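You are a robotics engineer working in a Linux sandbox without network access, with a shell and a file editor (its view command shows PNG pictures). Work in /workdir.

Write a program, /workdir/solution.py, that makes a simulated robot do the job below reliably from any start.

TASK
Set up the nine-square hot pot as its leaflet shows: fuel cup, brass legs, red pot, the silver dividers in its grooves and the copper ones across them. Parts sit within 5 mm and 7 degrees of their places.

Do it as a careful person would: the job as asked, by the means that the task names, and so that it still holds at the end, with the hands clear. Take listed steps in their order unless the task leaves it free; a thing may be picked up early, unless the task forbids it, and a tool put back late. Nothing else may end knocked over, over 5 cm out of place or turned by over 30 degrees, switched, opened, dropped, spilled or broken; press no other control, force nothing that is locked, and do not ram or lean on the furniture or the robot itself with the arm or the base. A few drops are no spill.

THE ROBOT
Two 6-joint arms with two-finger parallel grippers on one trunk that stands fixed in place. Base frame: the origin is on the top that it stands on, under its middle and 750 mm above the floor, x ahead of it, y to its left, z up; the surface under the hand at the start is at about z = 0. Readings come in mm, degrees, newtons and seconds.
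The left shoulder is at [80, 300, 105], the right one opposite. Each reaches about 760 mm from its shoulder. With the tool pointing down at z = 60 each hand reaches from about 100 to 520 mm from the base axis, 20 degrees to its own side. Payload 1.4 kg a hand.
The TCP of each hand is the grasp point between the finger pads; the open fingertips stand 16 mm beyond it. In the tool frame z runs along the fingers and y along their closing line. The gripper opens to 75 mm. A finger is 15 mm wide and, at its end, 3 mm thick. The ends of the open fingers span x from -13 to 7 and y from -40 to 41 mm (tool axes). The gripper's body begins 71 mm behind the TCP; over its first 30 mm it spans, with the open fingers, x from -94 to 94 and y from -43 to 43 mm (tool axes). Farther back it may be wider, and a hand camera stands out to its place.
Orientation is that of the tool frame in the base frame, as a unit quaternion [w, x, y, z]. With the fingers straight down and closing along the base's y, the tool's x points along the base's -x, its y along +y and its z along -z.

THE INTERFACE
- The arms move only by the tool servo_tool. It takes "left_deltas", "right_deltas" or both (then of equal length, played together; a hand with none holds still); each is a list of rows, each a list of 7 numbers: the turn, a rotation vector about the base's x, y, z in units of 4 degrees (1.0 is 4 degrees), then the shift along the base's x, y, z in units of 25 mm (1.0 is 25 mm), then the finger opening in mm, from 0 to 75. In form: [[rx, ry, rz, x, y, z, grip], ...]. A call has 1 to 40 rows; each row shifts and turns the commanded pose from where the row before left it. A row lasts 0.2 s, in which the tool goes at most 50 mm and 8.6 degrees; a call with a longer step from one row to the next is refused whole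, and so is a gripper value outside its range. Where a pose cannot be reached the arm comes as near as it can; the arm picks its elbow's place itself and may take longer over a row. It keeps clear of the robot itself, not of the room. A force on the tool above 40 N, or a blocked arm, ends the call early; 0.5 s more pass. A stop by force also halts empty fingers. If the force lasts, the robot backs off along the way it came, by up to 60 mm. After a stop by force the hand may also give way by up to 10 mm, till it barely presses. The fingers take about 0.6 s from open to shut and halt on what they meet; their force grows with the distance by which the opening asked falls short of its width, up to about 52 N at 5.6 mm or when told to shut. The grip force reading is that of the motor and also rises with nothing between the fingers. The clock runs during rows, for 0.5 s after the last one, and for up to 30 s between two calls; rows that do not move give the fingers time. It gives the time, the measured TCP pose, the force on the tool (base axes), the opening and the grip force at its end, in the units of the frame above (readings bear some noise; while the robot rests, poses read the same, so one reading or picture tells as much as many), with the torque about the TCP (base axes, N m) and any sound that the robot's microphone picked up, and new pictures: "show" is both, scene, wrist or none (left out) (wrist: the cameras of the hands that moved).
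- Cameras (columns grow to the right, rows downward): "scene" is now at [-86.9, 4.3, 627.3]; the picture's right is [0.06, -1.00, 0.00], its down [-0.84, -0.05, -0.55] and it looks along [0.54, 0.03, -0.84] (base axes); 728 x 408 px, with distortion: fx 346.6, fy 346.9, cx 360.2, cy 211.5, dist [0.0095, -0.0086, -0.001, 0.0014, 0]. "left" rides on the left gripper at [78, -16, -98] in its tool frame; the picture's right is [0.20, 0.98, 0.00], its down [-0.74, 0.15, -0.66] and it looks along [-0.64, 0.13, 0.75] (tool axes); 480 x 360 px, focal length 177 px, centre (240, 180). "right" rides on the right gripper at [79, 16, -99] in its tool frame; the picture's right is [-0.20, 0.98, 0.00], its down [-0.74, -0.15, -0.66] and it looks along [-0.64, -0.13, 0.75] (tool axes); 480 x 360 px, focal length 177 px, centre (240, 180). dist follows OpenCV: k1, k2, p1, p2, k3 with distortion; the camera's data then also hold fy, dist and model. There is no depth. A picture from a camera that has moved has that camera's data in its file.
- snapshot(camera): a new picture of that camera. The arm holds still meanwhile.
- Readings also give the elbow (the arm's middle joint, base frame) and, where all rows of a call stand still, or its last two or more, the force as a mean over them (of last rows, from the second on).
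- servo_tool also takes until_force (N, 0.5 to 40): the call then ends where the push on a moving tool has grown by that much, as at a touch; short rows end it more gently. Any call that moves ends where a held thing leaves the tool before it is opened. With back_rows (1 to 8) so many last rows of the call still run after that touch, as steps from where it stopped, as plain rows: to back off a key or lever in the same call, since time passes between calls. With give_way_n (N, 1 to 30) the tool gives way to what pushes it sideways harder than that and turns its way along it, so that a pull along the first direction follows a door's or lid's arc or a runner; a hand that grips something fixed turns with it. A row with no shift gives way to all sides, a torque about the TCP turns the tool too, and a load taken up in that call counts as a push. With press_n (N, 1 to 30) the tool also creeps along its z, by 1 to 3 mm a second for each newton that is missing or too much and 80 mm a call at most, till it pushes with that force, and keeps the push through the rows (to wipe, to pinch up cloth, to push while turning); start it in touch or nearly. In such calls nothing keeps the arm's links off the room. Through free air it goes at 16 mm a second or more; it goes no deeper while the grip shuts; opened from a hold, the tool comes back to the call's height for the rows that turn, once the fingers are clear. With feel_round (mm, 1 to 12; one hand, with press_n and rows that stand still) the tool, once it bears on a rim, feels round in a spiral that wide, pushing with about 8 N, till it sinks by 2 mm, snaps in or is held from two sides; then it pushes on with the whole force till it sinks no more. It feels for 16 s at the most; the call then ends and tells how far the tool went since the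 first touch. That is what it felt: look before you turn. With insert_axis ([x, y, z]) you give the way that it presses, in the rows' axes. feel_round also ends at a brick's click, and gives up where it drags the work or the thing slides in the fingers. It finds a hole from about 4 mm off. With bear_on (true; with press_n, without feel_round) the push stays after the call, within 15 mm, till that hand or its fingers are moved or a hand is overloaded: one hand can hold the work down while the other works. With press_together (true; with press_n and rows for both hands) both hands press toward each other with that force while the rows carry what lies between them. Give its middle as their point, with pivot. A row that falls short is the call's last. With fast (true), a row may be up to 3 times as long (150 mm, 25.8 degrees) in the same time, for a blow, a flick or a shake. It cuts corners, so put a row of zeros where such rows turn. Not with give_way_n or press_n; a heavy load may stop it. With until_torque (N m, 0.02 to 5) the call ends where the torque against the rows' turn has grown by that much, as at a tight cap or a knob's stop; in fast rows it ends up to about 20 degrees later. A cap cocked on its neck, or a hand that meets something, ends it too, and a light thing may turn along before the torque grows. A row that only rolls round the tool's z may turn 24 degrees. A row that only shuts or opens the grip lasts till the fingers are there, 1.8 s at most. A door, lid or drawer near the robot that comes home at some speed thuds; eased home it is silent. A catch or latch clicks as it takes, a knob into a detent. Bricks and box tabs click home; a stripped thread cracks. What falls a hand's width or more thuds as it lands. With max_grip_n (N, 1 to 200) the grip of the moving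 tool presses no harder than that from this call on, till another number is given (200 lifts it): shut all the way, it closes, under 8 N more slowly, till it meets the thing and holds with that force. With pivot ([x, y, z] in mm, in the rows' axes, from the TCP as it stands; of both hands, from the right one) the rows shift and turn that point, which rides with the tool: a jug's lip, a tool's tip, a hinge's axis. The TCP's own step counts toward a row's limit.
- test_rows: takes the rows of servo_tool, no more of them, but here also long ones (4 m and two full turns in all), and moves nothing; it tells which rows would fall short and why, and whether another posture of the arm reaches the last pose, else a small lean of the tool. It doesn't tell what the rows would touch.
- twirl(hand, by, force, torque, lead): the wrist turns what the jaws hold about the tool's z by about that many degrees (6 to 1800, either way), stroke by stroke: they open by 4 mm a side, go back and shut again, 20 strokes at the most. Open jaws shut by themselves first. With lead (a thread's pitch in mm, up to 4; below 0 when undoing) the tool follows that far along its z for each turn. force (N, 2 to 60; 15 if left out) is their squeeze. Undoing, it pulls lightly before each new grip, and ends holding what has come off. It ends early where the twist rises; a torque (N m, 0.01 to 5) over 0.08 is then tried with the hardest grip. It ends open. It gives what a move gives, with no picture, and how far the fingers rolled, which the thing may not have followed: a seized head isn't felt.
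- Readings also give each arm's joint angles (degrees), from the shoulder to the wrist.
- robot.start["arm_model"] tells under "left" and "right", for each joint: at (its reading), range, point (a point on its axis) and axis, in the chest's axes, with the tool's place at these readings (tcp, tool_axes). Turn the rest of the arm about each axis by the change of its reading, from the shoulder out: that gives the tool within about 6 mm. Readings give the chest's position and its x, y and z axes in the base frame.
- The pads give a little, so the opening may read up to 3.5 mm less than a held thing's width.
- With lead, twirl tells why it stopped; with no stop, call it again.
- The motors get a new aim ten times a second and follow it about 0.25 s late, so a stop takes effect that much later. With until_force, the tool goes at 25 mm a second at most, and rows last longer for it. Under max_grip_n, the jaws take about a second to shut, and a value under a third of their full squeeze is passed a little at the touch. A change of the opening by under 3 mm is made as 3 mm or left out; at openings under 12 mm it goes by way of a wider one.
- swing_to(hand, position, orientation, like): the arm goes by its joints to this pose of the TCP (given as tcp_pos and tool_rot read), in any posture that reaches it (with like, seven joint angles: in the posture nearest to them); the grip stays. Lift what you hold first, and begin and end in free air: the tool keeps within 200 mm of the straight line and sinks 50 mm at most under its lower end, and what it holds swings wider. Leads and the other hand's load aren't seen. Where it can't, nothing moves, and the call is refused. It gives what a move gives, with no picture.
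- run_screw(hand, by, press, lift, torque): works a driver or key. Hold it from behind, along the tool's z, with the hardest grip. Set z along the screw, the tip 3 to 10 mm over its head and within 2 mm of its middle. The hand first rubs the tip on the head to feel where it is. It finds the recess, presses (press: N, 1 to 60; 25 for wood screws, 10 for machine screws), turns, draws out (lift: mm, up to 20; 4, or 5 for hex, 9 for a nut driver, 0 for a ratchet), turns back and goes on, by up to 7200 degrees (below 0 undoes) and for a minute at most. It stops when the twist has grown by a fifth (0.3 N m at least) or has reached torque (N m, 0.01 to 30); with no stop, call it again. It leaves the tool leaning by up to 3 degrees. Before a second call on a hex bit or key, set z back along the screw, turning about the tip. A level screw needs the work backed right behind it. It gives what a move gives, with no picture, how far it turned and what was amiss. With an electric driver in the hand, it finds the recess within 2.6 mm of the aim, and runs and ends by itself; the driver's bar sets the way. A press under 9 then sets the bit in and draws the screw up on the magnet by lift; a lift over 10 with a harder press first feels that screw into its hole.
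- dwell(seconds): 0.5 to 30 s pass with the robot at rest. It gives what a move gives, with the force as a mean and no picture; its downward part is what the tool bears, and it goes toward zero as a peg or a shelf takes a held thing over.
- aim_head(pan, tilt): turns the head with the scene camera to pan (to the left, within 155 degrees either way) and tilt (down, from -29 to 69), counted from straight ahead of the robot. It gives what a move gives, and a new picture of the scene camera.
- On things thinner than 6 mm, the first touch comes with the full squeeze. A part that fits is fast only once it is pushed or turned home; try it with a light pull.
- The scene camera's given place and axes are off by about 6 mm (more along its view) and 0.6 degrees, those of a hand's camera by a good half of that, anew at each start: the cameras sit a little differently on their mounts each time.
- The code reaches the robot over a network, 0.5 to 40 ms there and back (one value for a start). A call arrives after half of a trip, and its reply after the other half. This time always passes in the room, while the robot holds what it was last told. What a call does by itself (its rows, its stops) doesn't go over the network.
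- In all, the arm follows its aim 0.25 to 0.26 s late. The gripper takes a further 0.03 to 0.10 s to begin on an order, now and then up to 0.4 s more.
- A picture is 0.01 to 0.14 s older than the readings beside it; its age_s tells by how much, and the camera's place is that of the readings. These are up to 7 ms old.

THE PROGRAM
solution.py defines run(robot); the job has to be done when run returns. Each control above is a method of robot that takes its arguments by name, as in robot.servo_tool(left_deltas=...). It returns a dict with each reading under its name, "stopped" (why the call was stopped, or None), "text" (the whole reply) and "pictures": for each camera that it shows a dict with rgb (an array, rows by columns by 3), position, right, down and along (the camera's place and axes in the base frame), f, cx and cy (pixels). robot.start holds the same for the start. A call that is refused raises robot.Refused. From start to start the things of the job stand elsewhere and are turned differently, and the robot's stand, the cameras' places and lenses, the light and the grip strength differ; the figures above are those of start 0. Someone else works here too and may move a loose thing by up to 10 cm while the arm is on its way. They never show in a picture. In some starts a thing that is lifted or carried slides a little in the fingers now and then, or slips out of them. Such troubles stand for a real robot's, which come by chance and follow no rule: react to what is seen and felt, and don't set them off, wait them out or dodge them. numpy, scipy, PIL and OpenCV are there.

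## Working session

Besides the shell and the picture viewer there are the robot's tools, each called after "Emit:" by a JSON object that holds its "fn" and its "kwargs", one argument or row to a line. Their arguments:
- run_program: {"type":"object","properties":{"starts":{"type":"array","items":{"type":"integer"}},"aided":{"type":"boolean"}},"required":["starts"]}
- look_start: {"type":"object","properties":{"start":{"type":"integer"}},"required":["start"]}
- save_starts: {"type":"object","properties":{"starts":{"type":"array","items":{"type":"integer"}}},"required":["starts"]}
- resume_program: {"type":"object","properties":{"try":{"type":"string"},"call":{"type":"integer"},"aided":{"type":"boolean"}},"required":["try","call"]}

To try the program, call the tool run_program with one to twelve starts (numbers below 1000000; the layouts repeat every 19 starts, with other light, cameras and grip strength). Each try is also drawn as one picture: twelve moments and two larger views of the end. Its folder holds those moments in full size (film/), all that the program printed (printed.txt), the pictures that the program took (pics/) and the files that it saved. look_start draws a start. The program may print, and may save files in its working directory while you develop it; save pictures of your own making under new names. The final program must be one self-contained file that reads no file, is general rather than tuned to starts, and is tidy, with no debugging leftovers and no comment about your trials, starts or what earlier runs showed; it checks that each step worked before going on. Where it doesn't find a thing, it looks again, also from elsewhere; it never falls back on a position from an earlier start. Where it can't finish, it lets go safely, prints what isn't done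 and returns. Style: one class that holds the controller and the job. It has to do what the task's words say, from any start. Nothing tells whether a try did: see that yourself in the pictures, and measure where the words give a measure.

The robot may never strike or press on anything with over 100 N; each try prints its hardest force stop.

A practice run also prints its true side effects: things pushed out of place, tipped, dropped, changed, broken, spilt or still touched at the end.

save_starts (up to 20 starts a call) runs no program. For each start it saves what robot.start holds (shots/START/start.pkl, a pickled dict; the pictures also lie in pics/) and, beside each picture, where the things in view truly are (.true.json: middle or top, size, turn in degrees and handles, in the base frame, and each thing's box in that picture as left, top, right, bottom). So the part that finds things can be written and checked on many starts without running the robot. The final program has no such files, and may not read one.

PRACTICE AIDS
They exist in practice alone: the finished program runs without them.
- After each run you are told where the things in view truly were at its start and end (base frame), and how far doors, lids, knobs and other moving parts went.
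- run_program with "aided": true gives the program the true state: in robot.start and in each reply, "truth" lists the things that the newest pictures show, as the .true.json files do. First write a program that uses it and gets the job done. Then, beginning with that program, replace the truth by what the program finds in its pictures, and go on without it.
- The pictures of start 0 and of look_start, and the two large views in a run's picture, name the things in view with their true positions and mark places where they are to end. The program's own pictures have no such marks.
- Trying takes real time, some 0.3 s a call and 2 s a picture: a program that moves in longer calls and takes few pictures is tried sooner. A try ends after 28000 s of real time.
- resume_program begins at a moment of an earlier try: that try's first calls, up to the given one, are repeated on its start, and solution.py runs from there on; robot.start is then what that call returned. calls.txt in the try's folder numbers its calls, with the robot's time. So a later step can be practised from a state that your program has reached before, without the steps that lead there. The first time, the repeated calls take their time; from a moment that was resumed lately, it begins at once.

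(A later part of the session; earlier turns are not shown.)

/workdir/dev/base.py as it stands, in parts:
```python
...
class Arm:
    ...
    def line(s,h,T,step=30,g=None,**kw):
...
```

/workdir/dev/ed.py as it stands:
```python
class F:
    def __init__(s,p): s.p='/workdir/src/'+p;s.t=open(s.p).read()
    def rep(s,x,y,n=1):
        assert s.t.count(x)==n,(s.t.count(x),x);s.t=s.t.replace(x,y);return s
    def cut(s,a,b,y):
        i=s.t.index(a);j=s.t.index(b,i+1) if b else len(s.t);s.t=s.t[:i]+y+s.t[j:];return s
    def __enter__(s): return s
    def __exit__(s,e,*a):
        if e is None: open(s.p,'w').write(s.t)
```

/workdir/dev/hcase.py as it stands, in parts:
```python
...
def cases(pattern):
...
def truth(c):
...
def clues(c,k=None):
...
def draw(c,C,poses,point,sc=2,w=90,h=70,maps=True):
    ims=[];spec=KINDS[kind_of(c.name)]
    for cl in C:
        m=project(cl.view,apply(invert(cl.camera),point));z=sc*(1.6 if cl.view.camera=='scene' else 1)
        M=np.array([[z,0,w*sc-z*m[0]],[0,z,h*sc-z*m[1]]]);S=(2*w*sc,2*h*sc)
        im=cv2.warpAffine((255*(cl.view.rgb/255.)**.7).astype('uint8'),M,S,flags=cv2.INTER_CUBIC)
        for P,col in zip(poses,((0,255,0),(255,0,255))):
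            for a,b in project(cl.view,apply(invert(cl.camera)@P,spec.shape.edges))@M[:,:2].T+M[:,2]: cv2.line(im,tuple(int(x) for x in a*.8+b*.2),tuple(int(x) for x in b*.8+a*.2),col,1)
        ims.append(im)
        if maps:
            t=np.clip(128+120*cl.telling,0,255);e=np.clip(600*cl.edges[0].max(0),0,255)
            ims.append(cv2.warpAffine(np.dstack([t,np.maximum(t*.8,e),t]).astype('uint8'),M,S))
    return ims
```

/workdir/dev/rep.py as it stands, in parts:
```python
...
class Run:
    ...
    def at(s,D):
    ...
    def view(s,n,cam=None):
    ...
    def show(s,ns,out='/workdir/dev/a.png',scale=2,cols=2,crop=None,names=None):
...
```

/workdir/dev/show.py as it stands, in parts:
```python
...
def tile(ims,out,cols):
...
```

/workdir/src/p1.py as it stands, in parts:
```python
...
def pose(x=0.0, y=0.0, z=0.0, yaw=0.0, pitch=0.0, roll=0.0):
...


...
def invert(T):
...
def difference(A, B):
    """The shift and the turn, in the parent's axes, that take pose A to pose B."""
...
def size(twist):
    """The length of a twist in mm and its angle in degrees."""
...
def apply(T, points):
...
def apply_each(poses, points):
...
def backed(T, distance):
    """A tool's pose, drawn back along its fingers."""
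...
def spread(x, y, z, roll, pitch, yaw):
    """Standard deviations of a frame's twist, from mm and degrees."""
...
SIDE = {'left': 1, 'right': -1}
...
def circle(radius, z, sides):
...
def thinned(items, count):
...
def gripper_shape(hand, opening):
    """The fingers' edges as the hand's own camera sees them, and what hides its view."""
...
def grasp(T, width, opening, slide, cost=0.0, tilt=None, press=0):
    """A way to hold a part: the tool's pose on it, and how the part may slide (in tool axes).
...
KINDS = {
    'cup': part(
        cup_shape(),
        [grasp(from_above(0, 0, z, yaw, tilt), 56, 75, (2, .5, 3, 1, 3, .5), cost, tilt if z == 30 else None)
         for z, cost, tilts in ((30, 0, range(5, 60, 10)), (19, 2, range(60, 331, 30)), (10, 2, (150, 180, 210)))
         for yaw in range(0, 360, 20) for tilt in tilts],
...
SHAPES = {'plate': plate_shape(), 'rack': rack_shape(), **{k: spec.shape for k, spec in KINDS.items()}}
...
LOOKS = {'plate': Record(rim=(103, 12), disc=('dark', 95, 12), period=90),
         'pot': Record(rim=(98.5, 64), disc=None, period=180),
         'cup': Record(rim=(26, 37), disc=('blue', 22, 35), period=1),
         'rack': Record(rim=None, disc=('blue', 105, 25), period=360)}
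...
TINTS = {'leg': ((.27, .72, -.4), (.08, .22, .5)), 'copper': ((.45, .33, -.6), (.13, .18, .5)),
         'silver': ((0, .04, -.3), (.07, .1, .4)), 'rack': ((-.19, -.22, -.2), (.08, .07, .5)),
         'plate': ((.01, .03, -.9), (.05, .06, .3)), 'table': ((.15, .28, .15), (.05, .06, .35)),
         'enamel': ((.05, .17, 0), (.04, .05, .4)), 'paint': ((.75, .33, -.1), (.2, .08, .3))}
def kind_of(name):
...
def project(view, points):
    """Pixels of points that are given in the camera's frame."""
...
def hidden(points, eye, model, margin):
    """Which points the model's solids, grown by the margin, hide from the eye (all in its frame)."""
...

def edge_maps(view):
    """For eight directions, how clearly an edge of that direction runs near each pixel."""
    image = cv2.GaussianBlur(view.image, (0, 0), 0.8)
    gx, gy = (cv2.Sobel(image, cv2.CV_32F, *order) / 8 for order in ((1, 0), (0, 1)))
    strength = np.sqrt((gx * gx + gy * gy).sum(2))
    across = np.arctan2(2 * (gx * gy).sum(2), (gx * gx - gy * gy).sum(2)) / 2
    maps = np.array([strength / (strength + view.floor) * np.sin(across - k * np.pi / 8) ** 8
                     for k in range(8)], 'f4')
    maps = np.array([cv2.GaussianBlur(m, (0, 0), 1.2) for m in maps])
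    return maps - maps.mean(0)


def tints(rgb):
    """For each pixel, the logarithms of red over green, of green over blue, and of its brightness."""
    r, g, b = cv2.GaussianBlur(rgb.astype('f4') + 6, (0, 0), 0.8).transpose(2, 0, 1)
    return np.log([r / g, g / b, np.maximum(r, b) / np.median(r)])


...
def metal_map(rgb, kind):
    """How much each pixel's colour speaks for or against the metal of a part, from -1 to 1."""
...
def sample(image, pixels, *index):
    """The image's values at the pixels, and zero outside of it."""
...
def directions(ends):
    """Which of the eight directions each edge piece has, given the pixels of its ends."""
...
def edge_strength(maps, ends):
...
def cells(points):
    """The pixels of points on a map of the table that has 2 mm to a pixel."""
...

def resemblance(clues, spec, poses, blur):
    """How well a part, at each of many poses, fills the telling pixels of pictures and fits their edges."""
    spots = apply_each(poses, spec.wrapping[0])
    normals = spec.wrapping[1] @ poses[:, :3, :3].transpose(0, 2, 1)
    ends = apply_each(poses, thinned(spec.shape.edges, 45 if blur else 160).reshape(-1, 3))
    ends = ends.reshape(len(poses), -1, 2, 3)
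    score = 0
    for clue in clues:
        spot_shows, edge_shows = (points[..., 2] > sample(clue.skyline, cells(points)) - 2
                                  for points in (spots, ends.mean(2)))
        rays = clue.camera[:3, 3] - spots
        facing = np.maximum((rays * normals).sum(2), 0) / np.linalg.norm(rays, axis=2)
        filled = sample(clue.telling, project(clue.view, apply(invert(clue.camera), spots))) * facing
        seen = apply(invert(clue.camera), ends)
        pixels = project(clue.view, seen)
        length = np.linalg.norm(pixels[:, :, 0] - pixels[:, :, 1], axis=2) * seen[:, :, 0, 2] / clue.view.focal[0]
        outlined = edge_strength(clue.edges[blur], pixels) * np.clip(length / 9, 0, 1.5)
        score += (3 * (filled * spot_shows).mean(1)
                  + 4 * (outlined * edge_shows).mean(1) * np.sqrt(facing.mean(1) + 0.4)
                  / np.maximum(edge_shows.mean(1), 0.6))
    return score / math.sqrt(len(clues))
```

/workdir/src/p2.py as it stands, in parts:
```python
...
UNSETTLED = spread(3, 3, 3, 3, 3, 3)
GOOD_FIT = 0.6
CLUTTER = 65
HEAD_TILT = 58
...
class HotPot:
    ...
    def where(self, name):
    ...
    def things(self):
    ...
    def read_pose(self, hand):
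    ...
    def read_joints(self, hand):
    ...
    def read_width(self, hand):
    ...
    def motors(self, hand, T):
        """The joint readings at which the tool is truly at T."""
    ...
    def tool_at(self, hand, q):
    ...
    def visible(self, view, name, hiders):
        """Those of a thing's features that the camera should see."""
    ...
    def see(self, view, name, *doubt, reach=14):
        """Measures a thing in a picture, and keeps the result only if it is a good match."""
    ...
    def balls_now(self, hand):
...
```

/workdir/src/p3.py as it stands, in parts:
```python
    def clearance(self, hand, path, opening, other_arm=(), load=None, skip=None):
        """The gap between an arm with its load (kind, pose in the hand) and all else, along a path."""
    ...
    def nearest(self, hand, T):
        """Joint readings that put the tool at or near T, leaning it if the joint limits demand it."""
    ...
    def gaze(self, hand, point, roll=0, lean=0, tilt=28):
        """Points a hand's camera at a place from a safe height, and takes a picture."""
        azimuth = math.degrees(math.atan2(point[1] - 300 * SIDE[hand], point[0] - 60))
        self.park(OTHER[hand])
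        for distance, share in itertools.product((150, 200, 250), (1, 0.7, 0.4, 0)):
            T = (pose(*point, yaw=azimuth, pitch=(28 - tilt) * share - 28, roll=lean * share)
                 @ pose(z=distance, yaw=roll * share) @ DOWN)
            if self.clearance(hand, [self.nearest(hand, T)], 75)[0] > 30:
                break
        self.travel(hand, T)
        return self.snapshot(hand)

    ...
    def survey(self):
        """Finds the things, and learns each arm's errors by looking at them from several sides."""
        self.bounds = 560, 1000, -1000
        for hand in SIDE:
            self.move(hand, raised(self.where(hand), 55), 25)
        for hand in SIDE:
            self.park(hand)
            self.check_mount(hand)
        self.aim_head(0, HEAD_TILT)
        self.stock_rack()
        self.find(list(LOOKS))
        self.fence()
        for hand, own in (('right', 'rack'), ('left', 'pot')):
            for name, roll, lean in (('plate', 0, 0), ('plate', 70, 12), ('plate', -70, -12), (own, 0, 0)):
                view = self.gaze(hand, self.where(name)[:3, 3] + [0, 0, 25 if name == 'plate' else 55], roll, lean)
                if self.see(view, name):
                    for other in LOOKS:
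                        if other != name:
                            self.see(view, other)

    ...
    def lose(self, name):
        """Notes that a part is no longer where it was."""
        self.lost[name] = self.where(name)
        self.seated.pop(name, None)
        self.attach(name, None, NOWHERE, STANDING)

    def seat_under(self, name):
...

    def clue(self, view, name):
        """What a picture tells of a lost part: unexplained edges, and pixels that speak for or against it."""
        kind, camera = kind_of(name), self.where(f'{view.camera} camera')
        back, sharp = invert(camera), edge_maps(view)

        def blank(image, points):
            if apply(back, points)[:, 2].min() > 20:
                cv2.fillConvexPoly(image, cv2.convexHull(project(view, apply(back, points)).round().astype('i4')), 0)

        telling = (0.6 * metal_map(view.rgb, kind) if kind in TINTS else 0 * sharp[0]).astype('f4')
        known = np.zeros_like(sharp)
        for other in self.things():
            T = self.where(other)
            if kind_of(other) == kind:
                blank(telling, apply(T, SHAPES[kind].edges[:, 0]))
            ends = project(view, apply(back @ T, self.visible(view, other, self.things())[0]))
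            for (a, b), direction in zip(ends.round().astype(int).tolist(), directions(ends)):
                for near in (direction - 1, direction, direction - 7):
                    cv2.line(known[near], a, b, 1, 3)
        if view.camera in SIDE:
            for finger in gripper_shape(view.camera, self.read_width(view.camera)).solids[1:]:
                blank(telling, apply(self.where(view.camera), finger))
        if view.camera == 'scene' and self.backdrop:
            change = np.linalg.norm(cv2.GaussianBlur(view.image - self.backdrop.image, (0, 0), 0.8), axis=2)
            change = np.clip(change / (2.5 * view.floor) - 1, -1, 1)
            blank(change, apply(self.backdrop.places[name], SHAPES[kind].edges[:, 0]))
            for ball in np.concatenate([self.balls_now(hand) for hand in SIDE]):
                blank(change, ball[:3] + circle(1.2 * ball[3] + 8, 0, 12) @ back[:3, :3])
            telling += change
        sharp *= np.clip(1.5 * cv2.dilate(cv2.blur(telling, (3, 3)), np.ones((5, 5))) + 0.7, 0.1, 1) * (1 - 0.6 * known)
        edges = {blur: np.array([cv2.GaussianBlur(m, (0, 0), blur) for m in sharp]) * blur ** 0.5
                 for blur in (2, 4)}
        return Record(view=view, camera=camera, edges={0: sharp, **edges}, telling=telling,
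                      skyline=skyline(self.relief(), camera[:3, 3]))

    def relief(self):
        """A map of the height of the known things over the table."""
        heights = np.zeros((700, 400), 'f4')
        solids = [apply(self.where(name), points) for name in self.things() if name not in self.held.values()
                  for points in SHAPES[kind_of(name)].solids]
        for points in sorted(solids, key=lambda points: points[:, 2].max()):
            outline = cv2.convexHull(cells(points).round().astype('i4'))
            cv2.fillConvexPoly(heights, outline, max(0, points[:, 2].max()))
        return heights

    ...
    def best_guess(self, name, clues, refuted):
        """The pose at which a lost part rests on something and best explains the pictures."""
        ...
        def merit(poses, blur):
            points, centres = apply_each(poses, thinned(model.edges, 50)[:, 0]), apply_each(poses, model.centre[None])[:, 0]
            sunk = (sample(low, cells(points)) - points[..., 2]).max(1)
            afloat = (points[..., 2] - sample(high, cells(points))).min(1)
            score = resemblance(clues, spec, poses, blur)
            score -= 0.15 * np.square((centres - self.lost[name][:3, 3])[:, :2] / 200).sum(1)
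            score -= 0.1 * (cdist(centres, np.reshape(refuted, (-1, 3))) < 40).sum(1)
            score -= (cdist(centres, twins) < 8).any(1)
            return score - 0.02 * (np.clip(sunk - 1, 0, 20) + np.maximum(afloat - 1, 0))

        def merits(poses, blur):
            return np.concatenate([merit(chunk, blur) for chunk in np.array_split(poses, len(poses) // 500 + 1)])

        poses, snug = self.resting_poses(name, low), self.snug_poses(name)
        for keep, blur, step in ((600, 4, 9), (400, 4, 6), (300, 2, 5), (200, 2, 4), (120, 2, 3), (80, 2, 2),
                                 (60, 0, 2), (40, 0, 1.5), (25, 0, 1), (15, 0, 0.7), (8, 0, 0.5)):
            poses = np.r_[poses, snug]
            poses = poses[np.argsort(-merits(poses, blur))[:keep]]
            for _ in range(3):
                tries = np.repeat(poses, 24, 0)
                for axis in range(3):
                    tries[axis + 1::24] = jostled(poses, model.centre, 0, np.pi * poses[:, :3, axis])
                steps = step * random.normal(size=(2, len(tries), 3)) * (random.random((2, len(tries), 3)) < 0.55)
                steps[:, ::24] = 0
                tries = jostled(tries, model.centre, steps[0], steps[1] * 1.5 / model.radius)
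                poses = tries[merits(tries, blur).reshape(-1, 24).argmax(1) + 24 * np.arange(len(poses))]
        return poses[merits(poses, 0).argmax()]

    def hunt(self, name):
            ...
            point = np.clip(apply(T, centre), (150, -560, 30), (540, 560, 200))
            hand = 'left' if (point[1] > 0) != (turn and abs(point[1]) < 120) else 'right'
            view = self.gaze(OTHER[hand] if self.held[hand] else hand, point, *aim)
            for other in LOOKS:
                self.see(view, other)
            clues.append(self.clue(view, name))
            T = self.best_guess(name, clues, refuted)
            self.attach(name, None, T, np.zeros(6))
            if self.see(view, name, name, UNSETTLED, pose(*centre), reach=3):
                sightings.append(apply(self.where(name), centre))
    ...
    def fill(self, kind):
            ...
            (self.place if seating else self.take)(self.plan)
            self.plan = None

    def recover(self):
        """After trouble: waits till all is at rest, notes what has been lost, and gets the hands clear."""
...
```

View /workdir/dev/a.png

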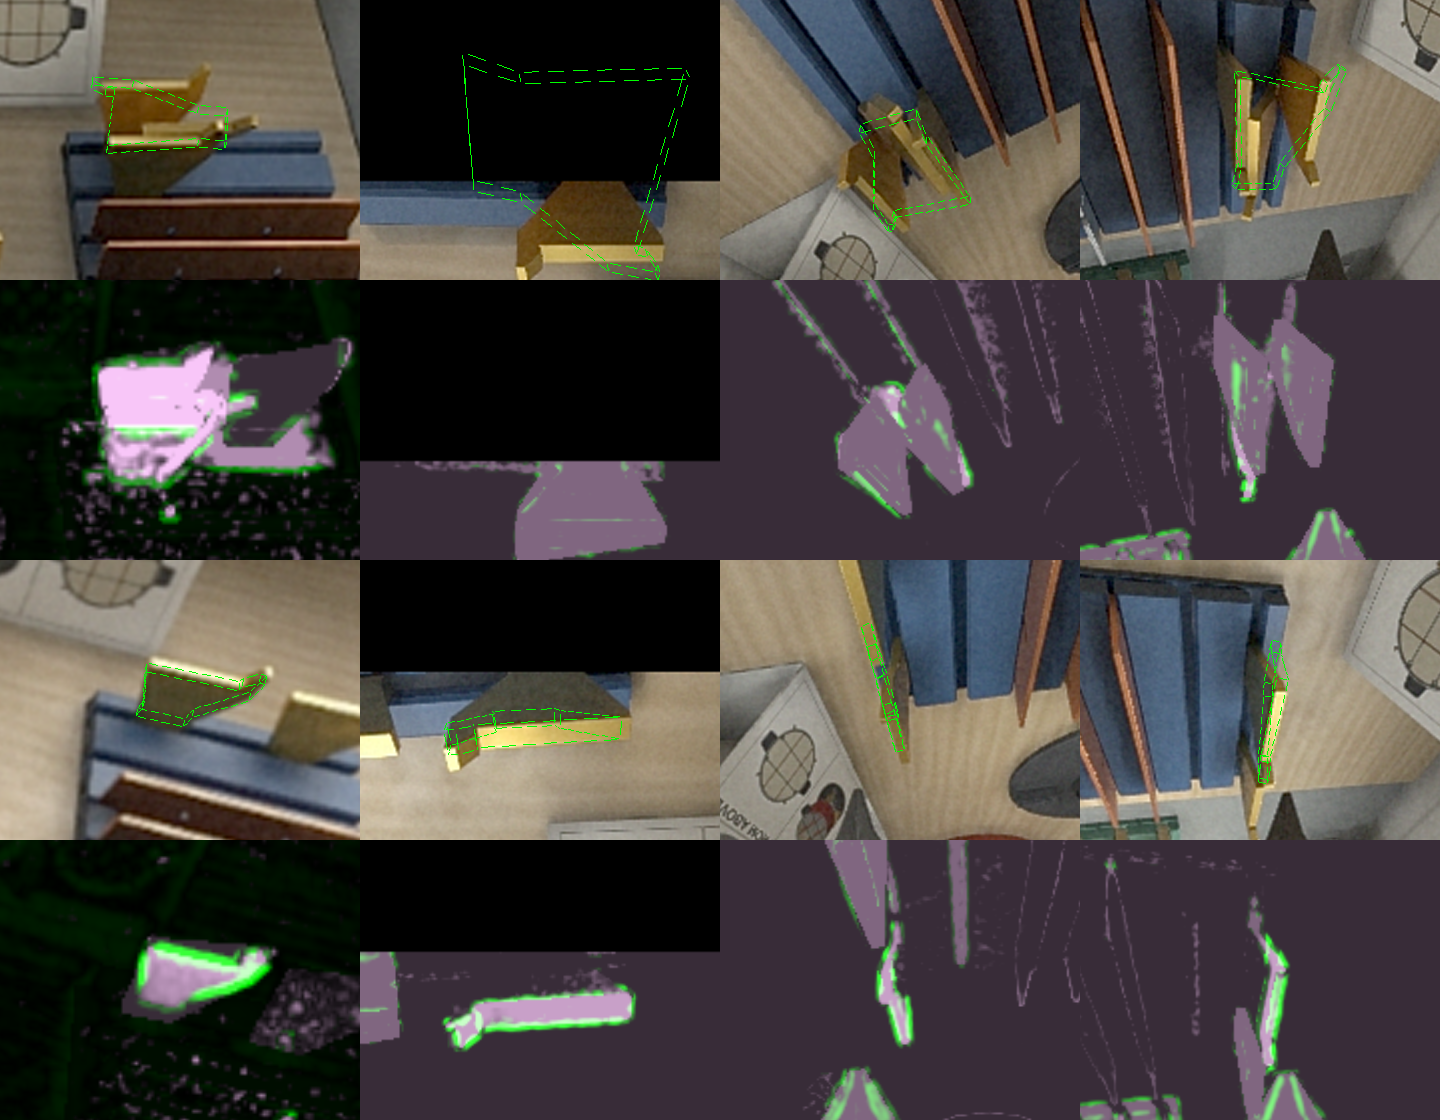

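```bash
cd /workdir; cat > dev/e_9.py <<'E'
import sys;sys.path.insert(0,'/workdir/dev')
from ed import F
with F('p1.py') as f:
    f.cut('def edge_maps','def tints','''def edge_maps(view, thin=False):
    """For eight directions, how clearly an edge of that direction runs near (or through) each pixel."""
    image = cv2.GaussianBlur(view.image, (0, 0), 0.8)
    gx, gy = (cv2.Sobel(image, cv2.CV_32F, *order) / 8 for order in ((1, 0), (0, 1)))
    strength = np.sqrt((gx * gx + gy * gy).sum(2))
    across = np.arctan2(2 * (gx * gy).sum(2), (gx * gx - gy * gy).sum(2)) / 2
    maps = np.array([strength / (strength + view.floor) * np.sin(across - k * np.pi / 8) ** 8
                     for k in range(8)], 'f4')
    if thin:
        y, x = np.indices(strength.shape, 'f4')
        for s in (1, -1):
            maps *= strength >= cv2.remap(strength, x + s * np.cos(across), y + s * np.sin(across), cv2.INTER_LINEAR)
        return maps * (strength > 0.3 * view.floor)
    maps = blurred(maps, 1.2)
    return maps - maps.mean(0)


def blurred(maps, width):
    return np.array([cv2.GaussianBlur(single, (0, 0), width) for single in maps])


''')
    f.cut('def resemblance(',None,'''@functools.cache
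def aspects(kind):
    """Some edge pieces of a part, directions all around it, and which piece shows from which direction."""
    model, count = SHAPES[kind], np.arange(300)
    edges, height = thinned(model.edges, 170), (count + 0.5) / 150 - 1
    around = np.c_[np.cos(2.4 * count), np.sin(2.4 * count)] * np.sqrt(1 - height ** 2)[:, None]
    sides = np.c_[around, height]
    return edges, sides, ~np.array([hidden(edges.mean(1), model.centre + 300 * side, model, -0.3) for side in sides])


def resemblance(clues, kind, poses, blur):
    """How well a part, at each of many poses, fills the telling pixels of pictures and fits their edges."""
    (edges, sides, shows), (spots, normals) = aspects(kind), KINDS[kind].wrapping
    some = slice(None, None, 3 if blur > 2 else 1)
    spots, normals = apply_each(poses, spots), normals @ poses[:, :3, :3].transpose(0, 2, 1)
    ends = apply_each(poses, edges[some].reshape(-1, 3)).reshape(len(poses), -1, 2, 3)
    score = 0
    for clue in clues:
        spot_shows, edge_shows = (points[..., 2] > sample(clue.skyline, cells(points)) - 2
                                  for points in (spots, ends.mean(2)))
        rays = clue.camera[:3, 3] - spots
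        edge_shows &= shows[:, some][((rays.mean(1)[:, None] @ poses[:, :3, :3])[:, 0] @ sides.T).argmax(1)]
        facing = np.maximum((rays * normals).sum(2), 0) / np.linalg.norm(rays, axis=2)
        filled = sample(clue.telling, project(clue.view, apply(invert(clue.camera), spots))) * facing
        seen = apply(invert(clue.camera), ends)
        pixels = project(clue.view, seen)
        length = np.linalg.norm(pixels[:, :, 0] - pixels[:, :, 1], axis=2) * seen[:, :, 0, 2] / clue.view.focal[0]
        outlined = edge_strength(clue.edges[blur], pixels) * np.clip(length / 9, 0, 1.5)
        score += P['fill'] * (filled * spot_shows).mean(1) + P['edge'] * (outlined * edge_shows).mean(1)
    return score / math.sqrt(len(clues))


P = dict(fill=2, edge=4, tau=.15, local=1, neg=.1, pos=.4, known=.3, gate=0.5)


''')
with F('p3.py') as f:
    f.cut('    def clue(self','    def relief(','''    def clue(self, view, name):
        """What a picture tells of a lost part: how its edges and its pixels speak for or against it."""
        kind, camera = kind_of(name), self.where(f'{view.camera} camera')
        back, lines = invert(camera), edge_maps(view, thin=True)
        telling = np.zeros_like(lines[0])
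        if kind in TINTS:
            telling += np.clip(P['pos'] * metal_map(view.rgb, kind), -P['neg'], 1)

        def blank(image, points):
            if apply(back, points)[:, 2].min() > 20:
                cv2.fillConvexPoly(image, cv2.convexHull(project(view, apply(back, points)).round().astype('i4')), 0)

        known, free = np.zeros_like(lines), np.ones_like(telling)
        for other in self.things():
            T = self.where(other)
            if kind_of(other) == kind:
                blank(telling, apply(T, SHAPES[kind].edges[:, 0]))
            ends = project(view, apply(back @ T, self.visible(view, other, self.things())[0]))
            for (a, b), direction in zip(ends.round().astype(int).tolist(), directions(ends)):
                for near in (direction - 1, direction, direction - 7):
                    cv2.line(known[near], a, b, 1, 2)
        for hand in SIDE:
            if hand == view.camera:
                for finger in gripper_shape(hand, self.read_width(hand)).solids[1:]:
                    blank(free, apply(self.where(hand), finger))
            else:
                for ball in self.balls_now(hand):
                    blank(free, ball[:3] + circle(1.2 * ball[3] + 8, 0, 12) @ back[:3, :3])
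        if view.camera == 'scene' and self.backdrop:
            change = np.linalg.norm(cv2.GaussianBlur(view.image - self.backdrop.image, (0, 0), 0.8), axis=2)
            change = np.clip(change / (2.5 * view.floor) - 1, -1, 1)
            blank(change, apply(self.backdrop.places[name], SHAPES[kind].edges[:, 0]))
            telling += change
            lines *= np.clip(cv2.dilate(change, np.ones((5, 5))) + 1, 0.1, 1)
        lines *= 1 - (1 - P['known']) * known
        usual = blurred(lines, 10) * P['local']
        edges = {blur: (np.minimum(2.5 * blur * (blurred(lines, blur) - usual), 0.8) - P['tau'] / blur) * free
                 for blur in (1, 2, 4)}
        return Record(view=view, camera=camera, edges=edges, telling=telling * free,
                      skyline=skyline(self.relief(), camera[:3, 3]))

''')
    f.rep("resemblance(clues, spec, poses, blur)","resemblance(clues, kind_of(name), poses, blur)")
    f.rep("(60, 0, 2), (40, 0, 1.5), (25, 0, 1), (15, 0, 0.7), (8, 0, 0.5)","(60, 1, 2), (40, 1, 1.5), (25, 1, 1), (15, 1, 0.7), (8, 1, 0.5)")
    f.rep("merits(poses, 0)","merits(poses, 1)")
    f.rep('''            if self.clearance(hand, [self.nearest(hand, T)], 75)[0] > 30:
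                break''','''            q = self.nearest(hand, T)
            if size(difference(T, self.tool_at(hand, q)))[1] < 12 and self.clearance(hand, [q], 75)[0] > 30:
                break''')
E
python dev/e_9.py; sed -i 's/cl.edges\[0\]/cl.edges[1]*.5/; s/600\*cl.edges\[1\]\*.5.max(0)/300*cl.edges[1].max(0)/' dev/hcase.py; grep -n "edges\[1\]" dev/hcase.py
cat > dev/hev.py <<'E'
# python dev/hev.py pattern "i,j,.." "key=value ..." [show]
exec(open('/workdir/dev/hcase.py').read())
from multiprocessing import Pool
CS=cases(sys.argv[1]);idx=range(len(CS)) if sys.argv[2]=='all' else list(map(int,sys.argv[2].split(',')))
for kv in sys.argv[3].split():
    a,b=kv.split('=');P[a]=float(b)
def one(i):
    c=CS[i];p,t=truth(c);k=kind_of(c.name);J,C=clues(c,4);J.random=np.random.default_rng(1);t0=time.time();s=''
    for n in ([1,4] if 'first' in sys.argv else [4]):
        T=J.best_guess(c.name,C[:n],[])
        s+=f" {np.linalg.norm(apply(T,SHAPES[k].centre)-p):.0f}/{np.degrees(np.arccos(np.clip(T[2,2],-1,1))):.0f} ({resemblance(C[:n],k,T[None],1)[0]:.2f})"
    im=draw(c,C,[T],p) if 'show' in sys.argv else []
    return f"{i} {c.id} {c.name} true tilt {t['tilt']} |{s} {time.time()-t0:.0f}s",im[::2]+(im[1::2] if 'maps' in sys.argv else [])
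with Pool(2) as pool: res=pool.map(one,idx,1)
for r,_ in res: print(r)
if 'show' in sys.argv: tile([m for _,ims in res for m in ims],'/workdir/dev/a.png',4)
E
time python dev/hev.py '011*' all "" first
```

```text
48:            t=np.clip(128+120*cl.telling,0,255);e=np.clip(300*cl.edges[1].max(0),0,255)
0 011_start0#81 leg 2 true tilt 78 | 10/78 (1.23) 1/78 (1.66) 22s
1 011_start0#165 leg 4 true tilt 31 | 24/105 (0.63) 31/23 (0.18) 23s
2 011_start3#114 leg 1 true tilt 0 | 14/9 (0.46) 2/1 (0.75) 23s
3 011_start3#166 leg 3 true tilt 0 | 14/9 (0.80) 1/1 (0.84) 23s
4 011_start3#183 leg 3 true tilt 0 | 16/12 (0.78) 2/1 (0.73) 24s
5 011_start5#271 silver 2 true tilt 88 | 7/82 (1.87) 2/86 (1.67) 33s
6 011_start5#378 copper 2 true tilt 0 | 27/144 (0.78) 161/124 (1.80) 33s
7 011_start8#78 leg 2 true tilt 99 | 2/98 (2.22) 2/98 (2.77) 23s
8 011_start8#131 leg 2 true tilt 0 | 1/1 (1.04) 0/2 (1.33) 24s
9 011_start8#159 leg 4 true tilt 0 | 2/1 (1.10) 1/0 (1.49) 23s
10 011_start8#214 leg 3 true tilt 0 | 2/2 (0.73) 1/2 (0.77) 24s
11 011_start8#379 silver 2 true tilt 43 | 32/72 (1.06) 62/98 (0.68) 33s
real	2m49.178s
user	5m18.153s
sys	0m6.337s
```

```bash
cd /workdir; python dev/hev.py '011*' 6,11 "" show maps
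```

```text
6 011_start5#378 copper 2 true tilt 0 | 163/128 (1.84) 25s
11 011_start8#379 silver 2 true tilt 43 | 63/99 (0.71) 25s
```

View /workdir/dev/a.png

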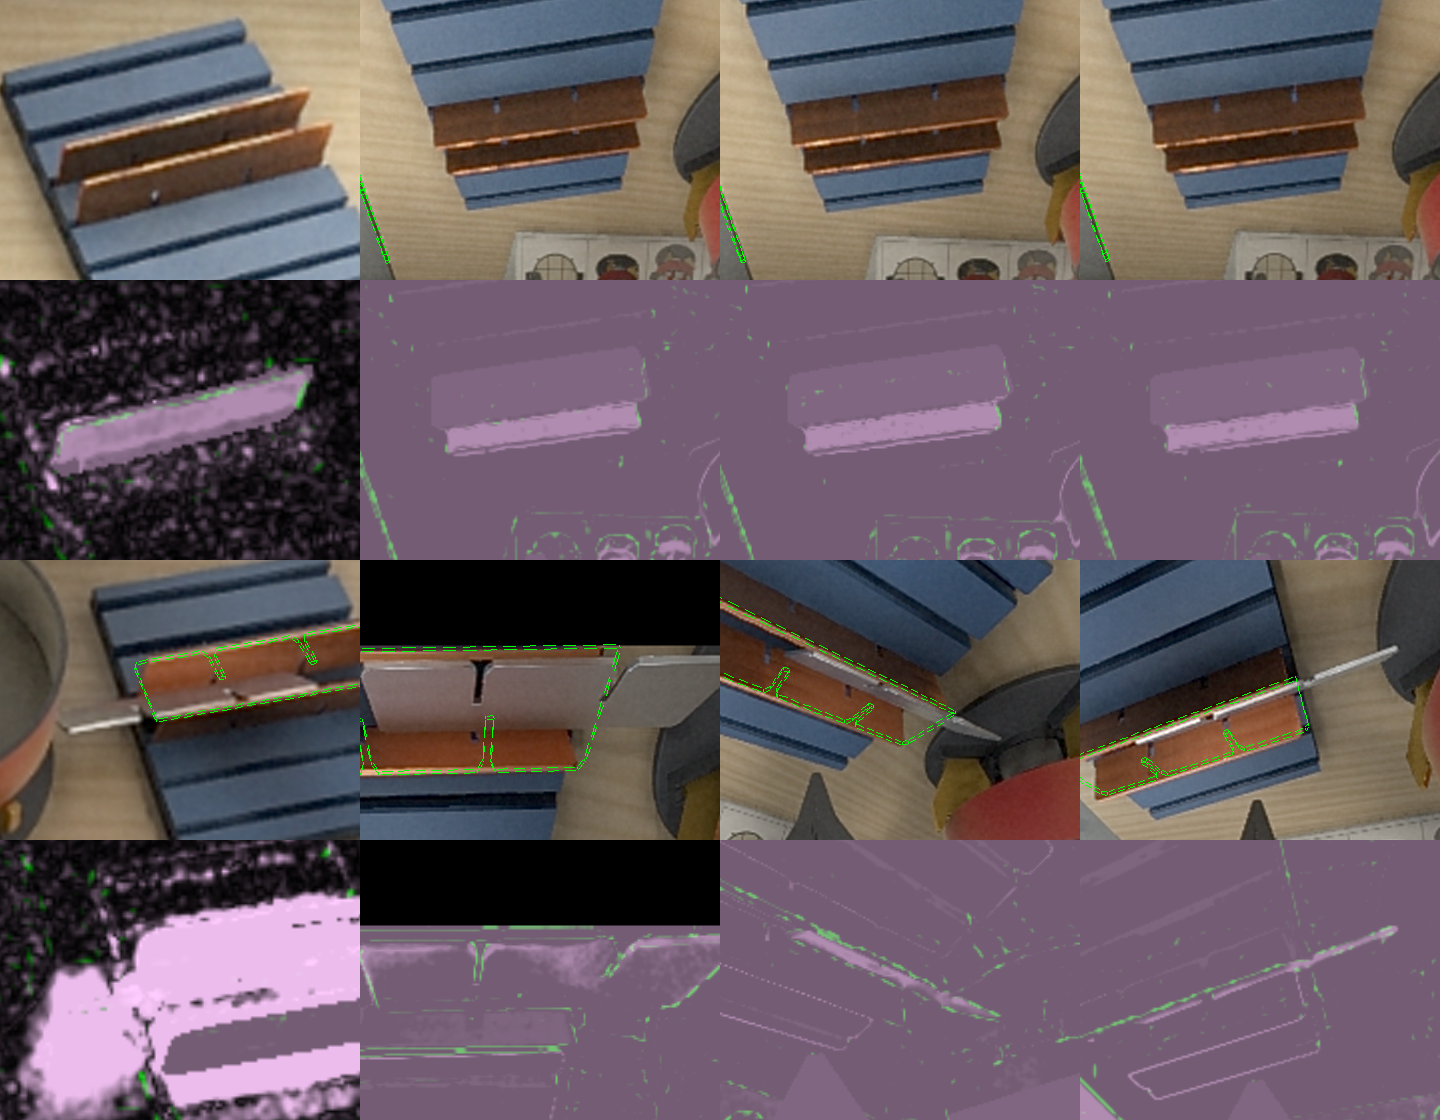

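```bash
cd /workdir; cat > dev/e_10.py <<'E'
import sys;sys.path.insert(0,'/workdir/dev')
from ed import F
with F('p1.py') as f:
    f.rep("        score += P['fill'] * (filled * spot_shows).mean(1) + P['edge'] * (outlined * edge_shows).mean(1)",
          "        distinct = np.minimum(0.25 + 5 * facing.mean(1), 1)\n        score += P['fill'] * (filled * spot_shows).mean(1) + P['edge'] * (outlined * edge_shows).mean(1) * distinct")
    f.rep("gate=0.5)","still=.3, far=.004, topple=.02, sunk=.02)")
with F('p2.py') as f:
    f.rep("GOOD_FIT = 0.6\n","JOLTED = spread(2, .3, 0, 2.5, 0, .3)\nGOOD_FIT = 0.6\n")
with F('p3.py') as f:
    f.rep("for distance, share in itertools.product((150, 200, 250), (1, 0.7, 0.4, 0)):","for share, distance in itertools.product((1, 0.7, 0.4, 0), (150, 185, 220)):")
    f.rep('''            lines *= np.clip(cv2.dilate(change, np.ones((5, 5))) + 1, 0.1, 1)
''','''            still = np.clip(-cv2.dilate(change, np.ones((5, 5))), 0, 1)
''')
    f.rep("known, free = np.zeros_like(lines), np.ones_like(telling)","known, free, still = np.zeros_like(lines), np.ones_like(telling), 0")
    f.rep("        lines *= 1 - (1 - P['known']) * known\n","        lines *= (1 - (1 - P['known']) * known) * (1 - still)\n")
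    f.rep("- P['tau'] / blur) * free","- P['tau'] / blur - P['still'] * still) * free")
    f.rep('''            afloat = (points[..., 2] - sample(high, cells(points))).min(1)
''','''            afloat = np.maximum(points[..., 2] - sample(high, cells(points)) - 1.5, 0)
            inward = np.maximum((centres[:, None] - points) @ circle(1, 0, 8).T - 2, 0)
            unsteady = (inward + 2 * afloat[..., None]).min(1).max(1)
''')
    f.rep("            score -= 0.15 * np.square((centres - self.lost[name][:3, 3])[:, :2] / 200).sum(1)\n",
          "            score -= P['far'] * np.maximum(np.linalg.norm((centres - self.lost[name][:3, 3])[:, :2], axis=1) - 70, 0)\n")
    f.rep("return score - 0.02 * (np.clip(sunk - 1, 0, 20) + np.maximum(afloat - 1, 0))","return score - (P['sunk'] * np.clip(sunk - 1, 0, 20) + P['topple'] * np.minimum(unsteady, 30)) / blur ** 0.5")
    f.rep('''            for other in LOOKS:
                self.see(view, other)
            clues''','''            for other in self.things():
                self.see(view, other, other, JOLTED * (self.frames[other].parent == 'rack'), reach=5)
            clues''')
    f.rep("if self.see(view, name, name, UNSETTLED, pose(*centre), reach=3):","if self.see(view, name, name, UNSETTLED / 2, pose(*centre), reach=2):")
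    f.rep('''        self.plan = None
        for hand in SIDE:
            q, width''','''        for name in [] if self.lost else list(self.loose):
            self.lose(name)
        self.plan = None
        for hand in SIDE:
            q, width''')
    f.rep("        self.seated.pop(name, None)\n","        self.seated.pop(name, None)\n        self.loose.discard(name)\n")
E
python dev/e_10.py; python dev/hev.py '011*' 1,6,11 "" ; python dev/hev.py '011*' 1,6,11 "local=.5 tau=.2"; grep -B12 -A3 "held back" runs/011_start5/trace.txt | cut -c1-150 | head -40
```

```text
1 011_start0#165 leg 4 true tilt 31 | 33/19 (0.17) 19s
6 011_start5#378 copper 2 true tilt 0 | 2/3 (0.42) 26s
11 011_start8#379 silver 2 true tilt 43 | 62/99 (0.73) 27s
1 011_start0#165 leg 4 true tilt 31 | 24/97 (0.08) 19s
6 011_start5#378 copper 2 true tilt 0 | 2/2 (0.44) 27s
11 011_start8#379 silver 2 true tilt 43 | 62/100 (0.83) 27s
     #278 r silver 2  share 0.98 amount 40.44 surprise 0.82 moved [-0.4 -0.3 -1.3] [ 0.9 -2.2  0.5]
!! found silver 2 at [259. -86.  26.] tilt 87 true [262.0, -85.0, 26.0] tilt 88  cpu 50
#278 t=500 find []
#280 t=522 take <silver 2 right>
     #282 r silver 2  share 0.91 amount 70.28 surprise 1.78 moved [-0.3  0.6  0.3] [-0.9 -0.3 -0.7]
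     #285 r silver 2  share 0.95 amount 70.41 surprise 1.33 moved [ 0.1  0.1 -0.2] [ 0.  0. -0.]
     #296 r silver 2  share 0.91 amount 55.72 surprise 0.86 moved [-0.1 -0.3  0.9] [-0.7  1.3 -0.3]
#296 t=551 take <silver 2 left>
     #298 r silver 2  share 0.76 amount 51.03 surprise 3.77 moved [ 0.1 -0.3  0.5] [-1.2 -7.5 -7.2]
     #300 l silver 2  share 0.75 amount 49.26 surprise 3.38 moved [-1.   0.6 -1. ] [-0.5  0.3  0.1]
     #303 l silver 2  share 0.76 amount 47.56 surprise 1.53 moved [-0.1  0.2 -0. ] [-0.   0.1  0. ]
#306 t=571 release right
#308 ! release: the right arm stopped short: held back
#308 ! take: the right arm stopped short: held back
#308 t=575 recover
#311 t=584 review
     #315 s plate     share 0.94 amount 51.29 surprise 0.45 moved [ 0. -0.  0.] [ 0. -0.  0.]
```

```bash
cd /workdir; cat > dev/q.py <<'E'
exec(open('/workdir/dev/rep.py').read().split("if __name__")[0])
R=Run('011_start5')
for n in range(286,312):
    c=R.calls[n];d=c[3]
    if 'right_tcp_pos' in d: print(n,c[1],list(c[2])[:1],len(list(c[2].values())[0]) if c[1]=='servo_tool' else '',d['right_tcp_pos'],d['right_gripper_width'],d['right_ft_force'],'|',d['left_tcp_pos'],d['left_gripper_width'],d['left_ft_force'])
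e=[e for e in R.log if e['kind']=='release' and e['before']['n']==306][0];J=R.at(e['before'])
print(J.grasp['right'].pose,J.grasp['right'].opening,J.grasp['left'].pose,J.read_joints('right'))
R.show([285,296,298,303],scale=1)
E
python dev/q.py
```

```text
286 servo_tool ['right_deltas'] 7 [260.1, -92.3, 43.2] 69.6 [-0.9, -4.6, 2.9] | [262.6, 471.8, 176.1] 0.0 [0.1, -0.4, 0.6]
287 servo_tool ['right_deltas'] 3 [259.9, -91.5, 41.2] 69.4 [-4.3, -6.8, 2.6] | [262.5, 471.8, 176.1] 0.0 [0.1, -0.6, -0.5]
288 servo_tool ['right_deltas'] 3 [259.7, -91.0, 41.3] 69.6 [-1.1, -4.2, 1.0] | [262.6, 471.7, 176.1] 0.0 [-0.1, 0.2, -0.7]
289 servo_tool ['right_deltas'] 3 [260.6, -90.3, 42.1] 69.6 [-2.5, -6.1, -0.2] | [262.6, 471.7, 176.1] 0.0 [-0.7, -0.6, 1.0]
290 servo_tool ['right_deltas'] 5 [262.6, -87.2, 40.3] 69.6 [-1.2, -6.3, 3.0] | [262.6, 471.7, 176.1] 0.0 [0.8, -0.4, -1.1]
291 servo_tool ['right_deltas'] 5 [262.9, -84.2, 39.8] 50.9 [-1.5, -4.7, 1.1] | [262.6, 471.7, 176.1] 0.0 [0.6, 0.4, -0.4]
292 servo_tool ['right_deltas'] 9 [256.6, -88.1, 70.2] 50.9 [-2.0, -1.1, -3.1] | [262.6, 471.7, 176.1] 0.0 [-0.4, -0.8, -0.5]
293 servo_tool ['right_deltas'] 3 [257.4, -87.3, 72.4] 50.9 [-3.0, -0.5, -2.7] | [262.6, 471.7, 176.1] 0.0 [0.3, -0.8, -0.2]
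294 servo_tool ['right_deltas'] 3 [258.4, -86.4, 72.9] 50.9 [-4.2, -3.4, -2.3] | [262.6, 471.7, 176.1] 0.0 [0.4, 0.1, -0.6]
295 servo_tool ['right_deltas'] 3 [258.6, -85.9, 73.2] 50.9 [-5.6, -3.3, -2.5] | [262.6, 471.7, 176.1] 0.0 [0.3, -0.4, -0.1]
297 servo_tool ['right_deltas'] 25 [218.6, -31.5, 220.5] 50.9 [-0.5, 1.2, 0.9] | [262.5, 471.7, 176.1] 0.0 [-0.5, 0.3, 0.1]
299 servo_tool ['left_deltas'] 24 [218.6, -31.5, 220.3] 50.9 [0.0, 1.4, 1.0] | [243.7, 4.5, 281.6] 16.1 [0.2, 0.0, 0.8]
301 servo_tool ['left_deltas'] 5 [218.6, -31.5, 220.3] 50.9 [-0.1, 0.9, -0.2] | [242.8, -15.2, 272.5] 16.1 [-1.2, 0.4, -1.6]
302 servo_tool ['left_deltas'] 3 [218.5, -31.5, 220.2] 50.9 [0.4, 0.8, -0.6] | [243.4, -15.9, 271.4] 16.1 [-0.5, 1.5, -0.5]
304 servo_tool ['left_deltas'] 6 [218.5, -31.6, 220.2] 50.9 [0.5, 0.5, 0.8] | [247.0, -52.0, 257.3] 16.1 [-1.6, 2.5, -0.1]
305 servo_tool ['left_deltas'] 3 [218.5, -31.6, 220.2] 50.9 [-0.2, 1.1, 1.1] | [247.7, -53.3, 258.6] 16.1 [-0.7, 1.8, -0.6]
306 servo_tool ['left_deltas'] 5 [218.5, -31.6, 220.2] 50.9 [-0.4, 0.5, -0.1] | [248.2, -53.4, 259.0] 2.4 [-0.5, 1.6, 0.5]
307 servo_tool ['right_deltas'] 5 [218.7, -30.5, 222.1] 69.8 [-0.3, -2.1, -1.4] | [248.2, -53.5, 259.1] 2.4 [-0.5, 1.3, 0.0]
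308 servo_tool ['right_deltas'] 8 [217.1, -53.2, 273.0] 69.8 [-1.0, -0.5, -2.3] | [248.5, -53.9, 260.4] 2.4 [-1.0, 1.4, -0.4]
309 dwell ['seconds']  [217.1, -53.1, 273.2] 69.8 [-1.0, 0.3, -0.9] | [248.5, -54.0, 260.4] 2.4 [-0.9, 0.5, 0.4]
310 servo_tool ['left_deltas'] 10 [217.1, -53.1, 273.3] 69.8 [-0.4, -0.3, -1.0] | [250.3, -54.1, 301.3] 2.4 [-2.2, 0.4, -2.2]
311 servo_tool ['right_deltas'] 10 [204.5, -79.7, 299.4] 69.8 [0.0, -0.6, -1.3] | [250.3, -54.1, 301.5] 2.4 [-1.5, 1.2, -3.0]
[[  0.9  -0.   -0.4   3.6]
 [  0.4  -0.    0.9 -16.8]
 [ -0.   -1.   -0.   26. ]
 [  0.    0.    0.    1. ]] 70 [[-0.9  0.   0.4 50.4]
 [ 0.   1.   0.   0. ]
 [-0.4  0.  -0.9 34.3]
 [ 0.   0.   0.   1. ]] [ 71.  -29.3 121.8  43.4  96.6 -97.3]
```

View /workdir/dev/a.png

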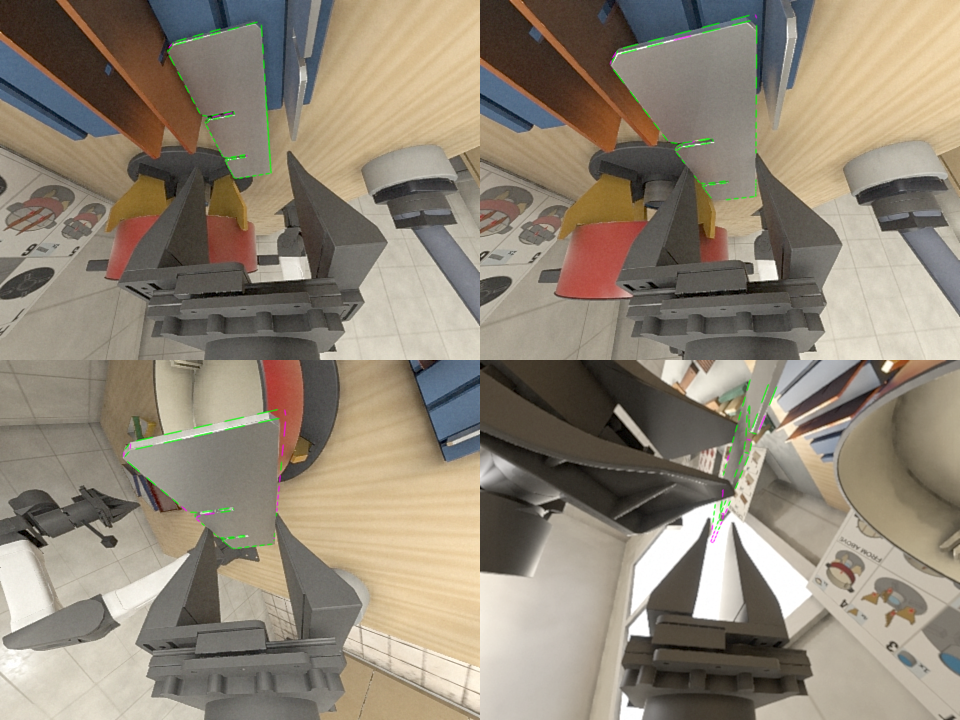

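```bash
cd /workdir; cat > dev/q.py <<'E'
exec(open('/workdir/dev/rep.py').read().split("if __name__")[0])
R=Run('011_start5')
c=R.calls[308];print(c[3]['text'][:1100]);print(np.round(c[2]['right_deltas'],2))
print(R.calls[307][3]['right_joint angles'])
e=[e for e in R.log if e['kind']=='release' and e['before']['n']==306][0];J=R.at(e['before'])
print(J.goal['right'],J.read_pose('right'));T=J.where('right')
for d in (0,20,40,62): print(J.motors('right',backed(T,d)),J.nearest('right',backed(T,d)))
E
python dev/q.py
```

```text
t: 575.3
left_tcp_pos: [248.5, -53.9, 260.4]
left_tool_rot: [0.344, 0.369, 0.711, -0.489]
left_ft_force: [-1.0, 1.4, -0.4]
left_mean force: [-0.75, 0.81, -0.06]
left_moment: [-0.05, -0.01, 0.02]
left_gripper_width: 2.4
left_finger_force: 49.9
left_joint angles: [47.3, -13.9, 0.0, 115.6, 8.3, 56.7, 16.1]
left_elbow: [30.1, 331.9, 361.0]
right_tcp_pos: [217.1, -53.2, 273.0]
right_tool_rot: [-0.395, 0.905, -0.089, 0.13]
right_ft_force: [-1.0, -0.5, -2.3]
right_mean force: [-0.85, -0.28, -2.22]
right_moment: [0.02, -0.04, -0.03]
right_gripper_width: 69.8
right_finger_force: 0.1
right_joint angles: [65.8, -34.7, 0.0, 115.0, 50.5, 89.7, -102.9]
right_elbow: [7.1, -419.2, 322.2]
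right joints allow a turn about the tool's z of: [240.0, -10.0]
chest position: [0.0, 0.1, 105.1]
chest axes: [[1.0, 0.0, 0.0], [0.0, 1.0, 0.0], [0.0, 0.0, 1.0]]
head pan, tilt: [0.0, 57.9]
[[ 0.1 -0.   0.1 -0.  -0.1  0.1 70. ]
 [ 0.2 -0.   0.2 -0.  -0.2  0.4 70. ]
 [ 0.2 -0.   0.2 -0.  -0.2  0.5 70. ]
 [ 0.2 -0.   0.2 -0.  -0.2  0.5 70. ]
 [ 0.2 -0.   0.2 -0.  -0.2  0.4 70. ]
 [ 0.1 -0.   0.1 -0.  -0.1  0.1 70. ]
 [ 0.   0.   0.   0.   0.   0.  70. ]
 [ 0.   0.   0.   0.   0.   0.  70. ]]
[71.0, -29.2, 0.0, 121.5, 43.4, 96.6, -97.3]
[[  0.9  -0.2   0.4 200.5]
 [ -0.4  -0.8   0.5 -44.3]
 [  0.2  -0.6  -0.8 217.1]
 [  0.    0.    0.    1. ]] [[  0.9  -0.1   0.3 218.5]
 [ -0.3  -0.7   0.6 -31.6]
 [  0.2  -0.7  -0.7 220.2]
 [  0.    0.    0.    1. ]]
[ 71.  -29.3 121.8  43.4  96.6 -97.3] [ 71.  -29.3 121.8  43.4  96.6 -97.3]
[ 71.8 -31.5 119.5  48.   97.1 -96.7] [ 71.8 -31.5 119.5  48.   97.1 -96.7]
[ 72.6 -33.4 116.8  52.6  97.7 -96.1] [ 72.6 -33.4 116.8  52.6  97.7 -96.1]
[ 73.8 -35.1 113.5  57.8  98.5 -95.2] [ 73.8 -35.1 113.5  57.8  98.5 -95.2]
```

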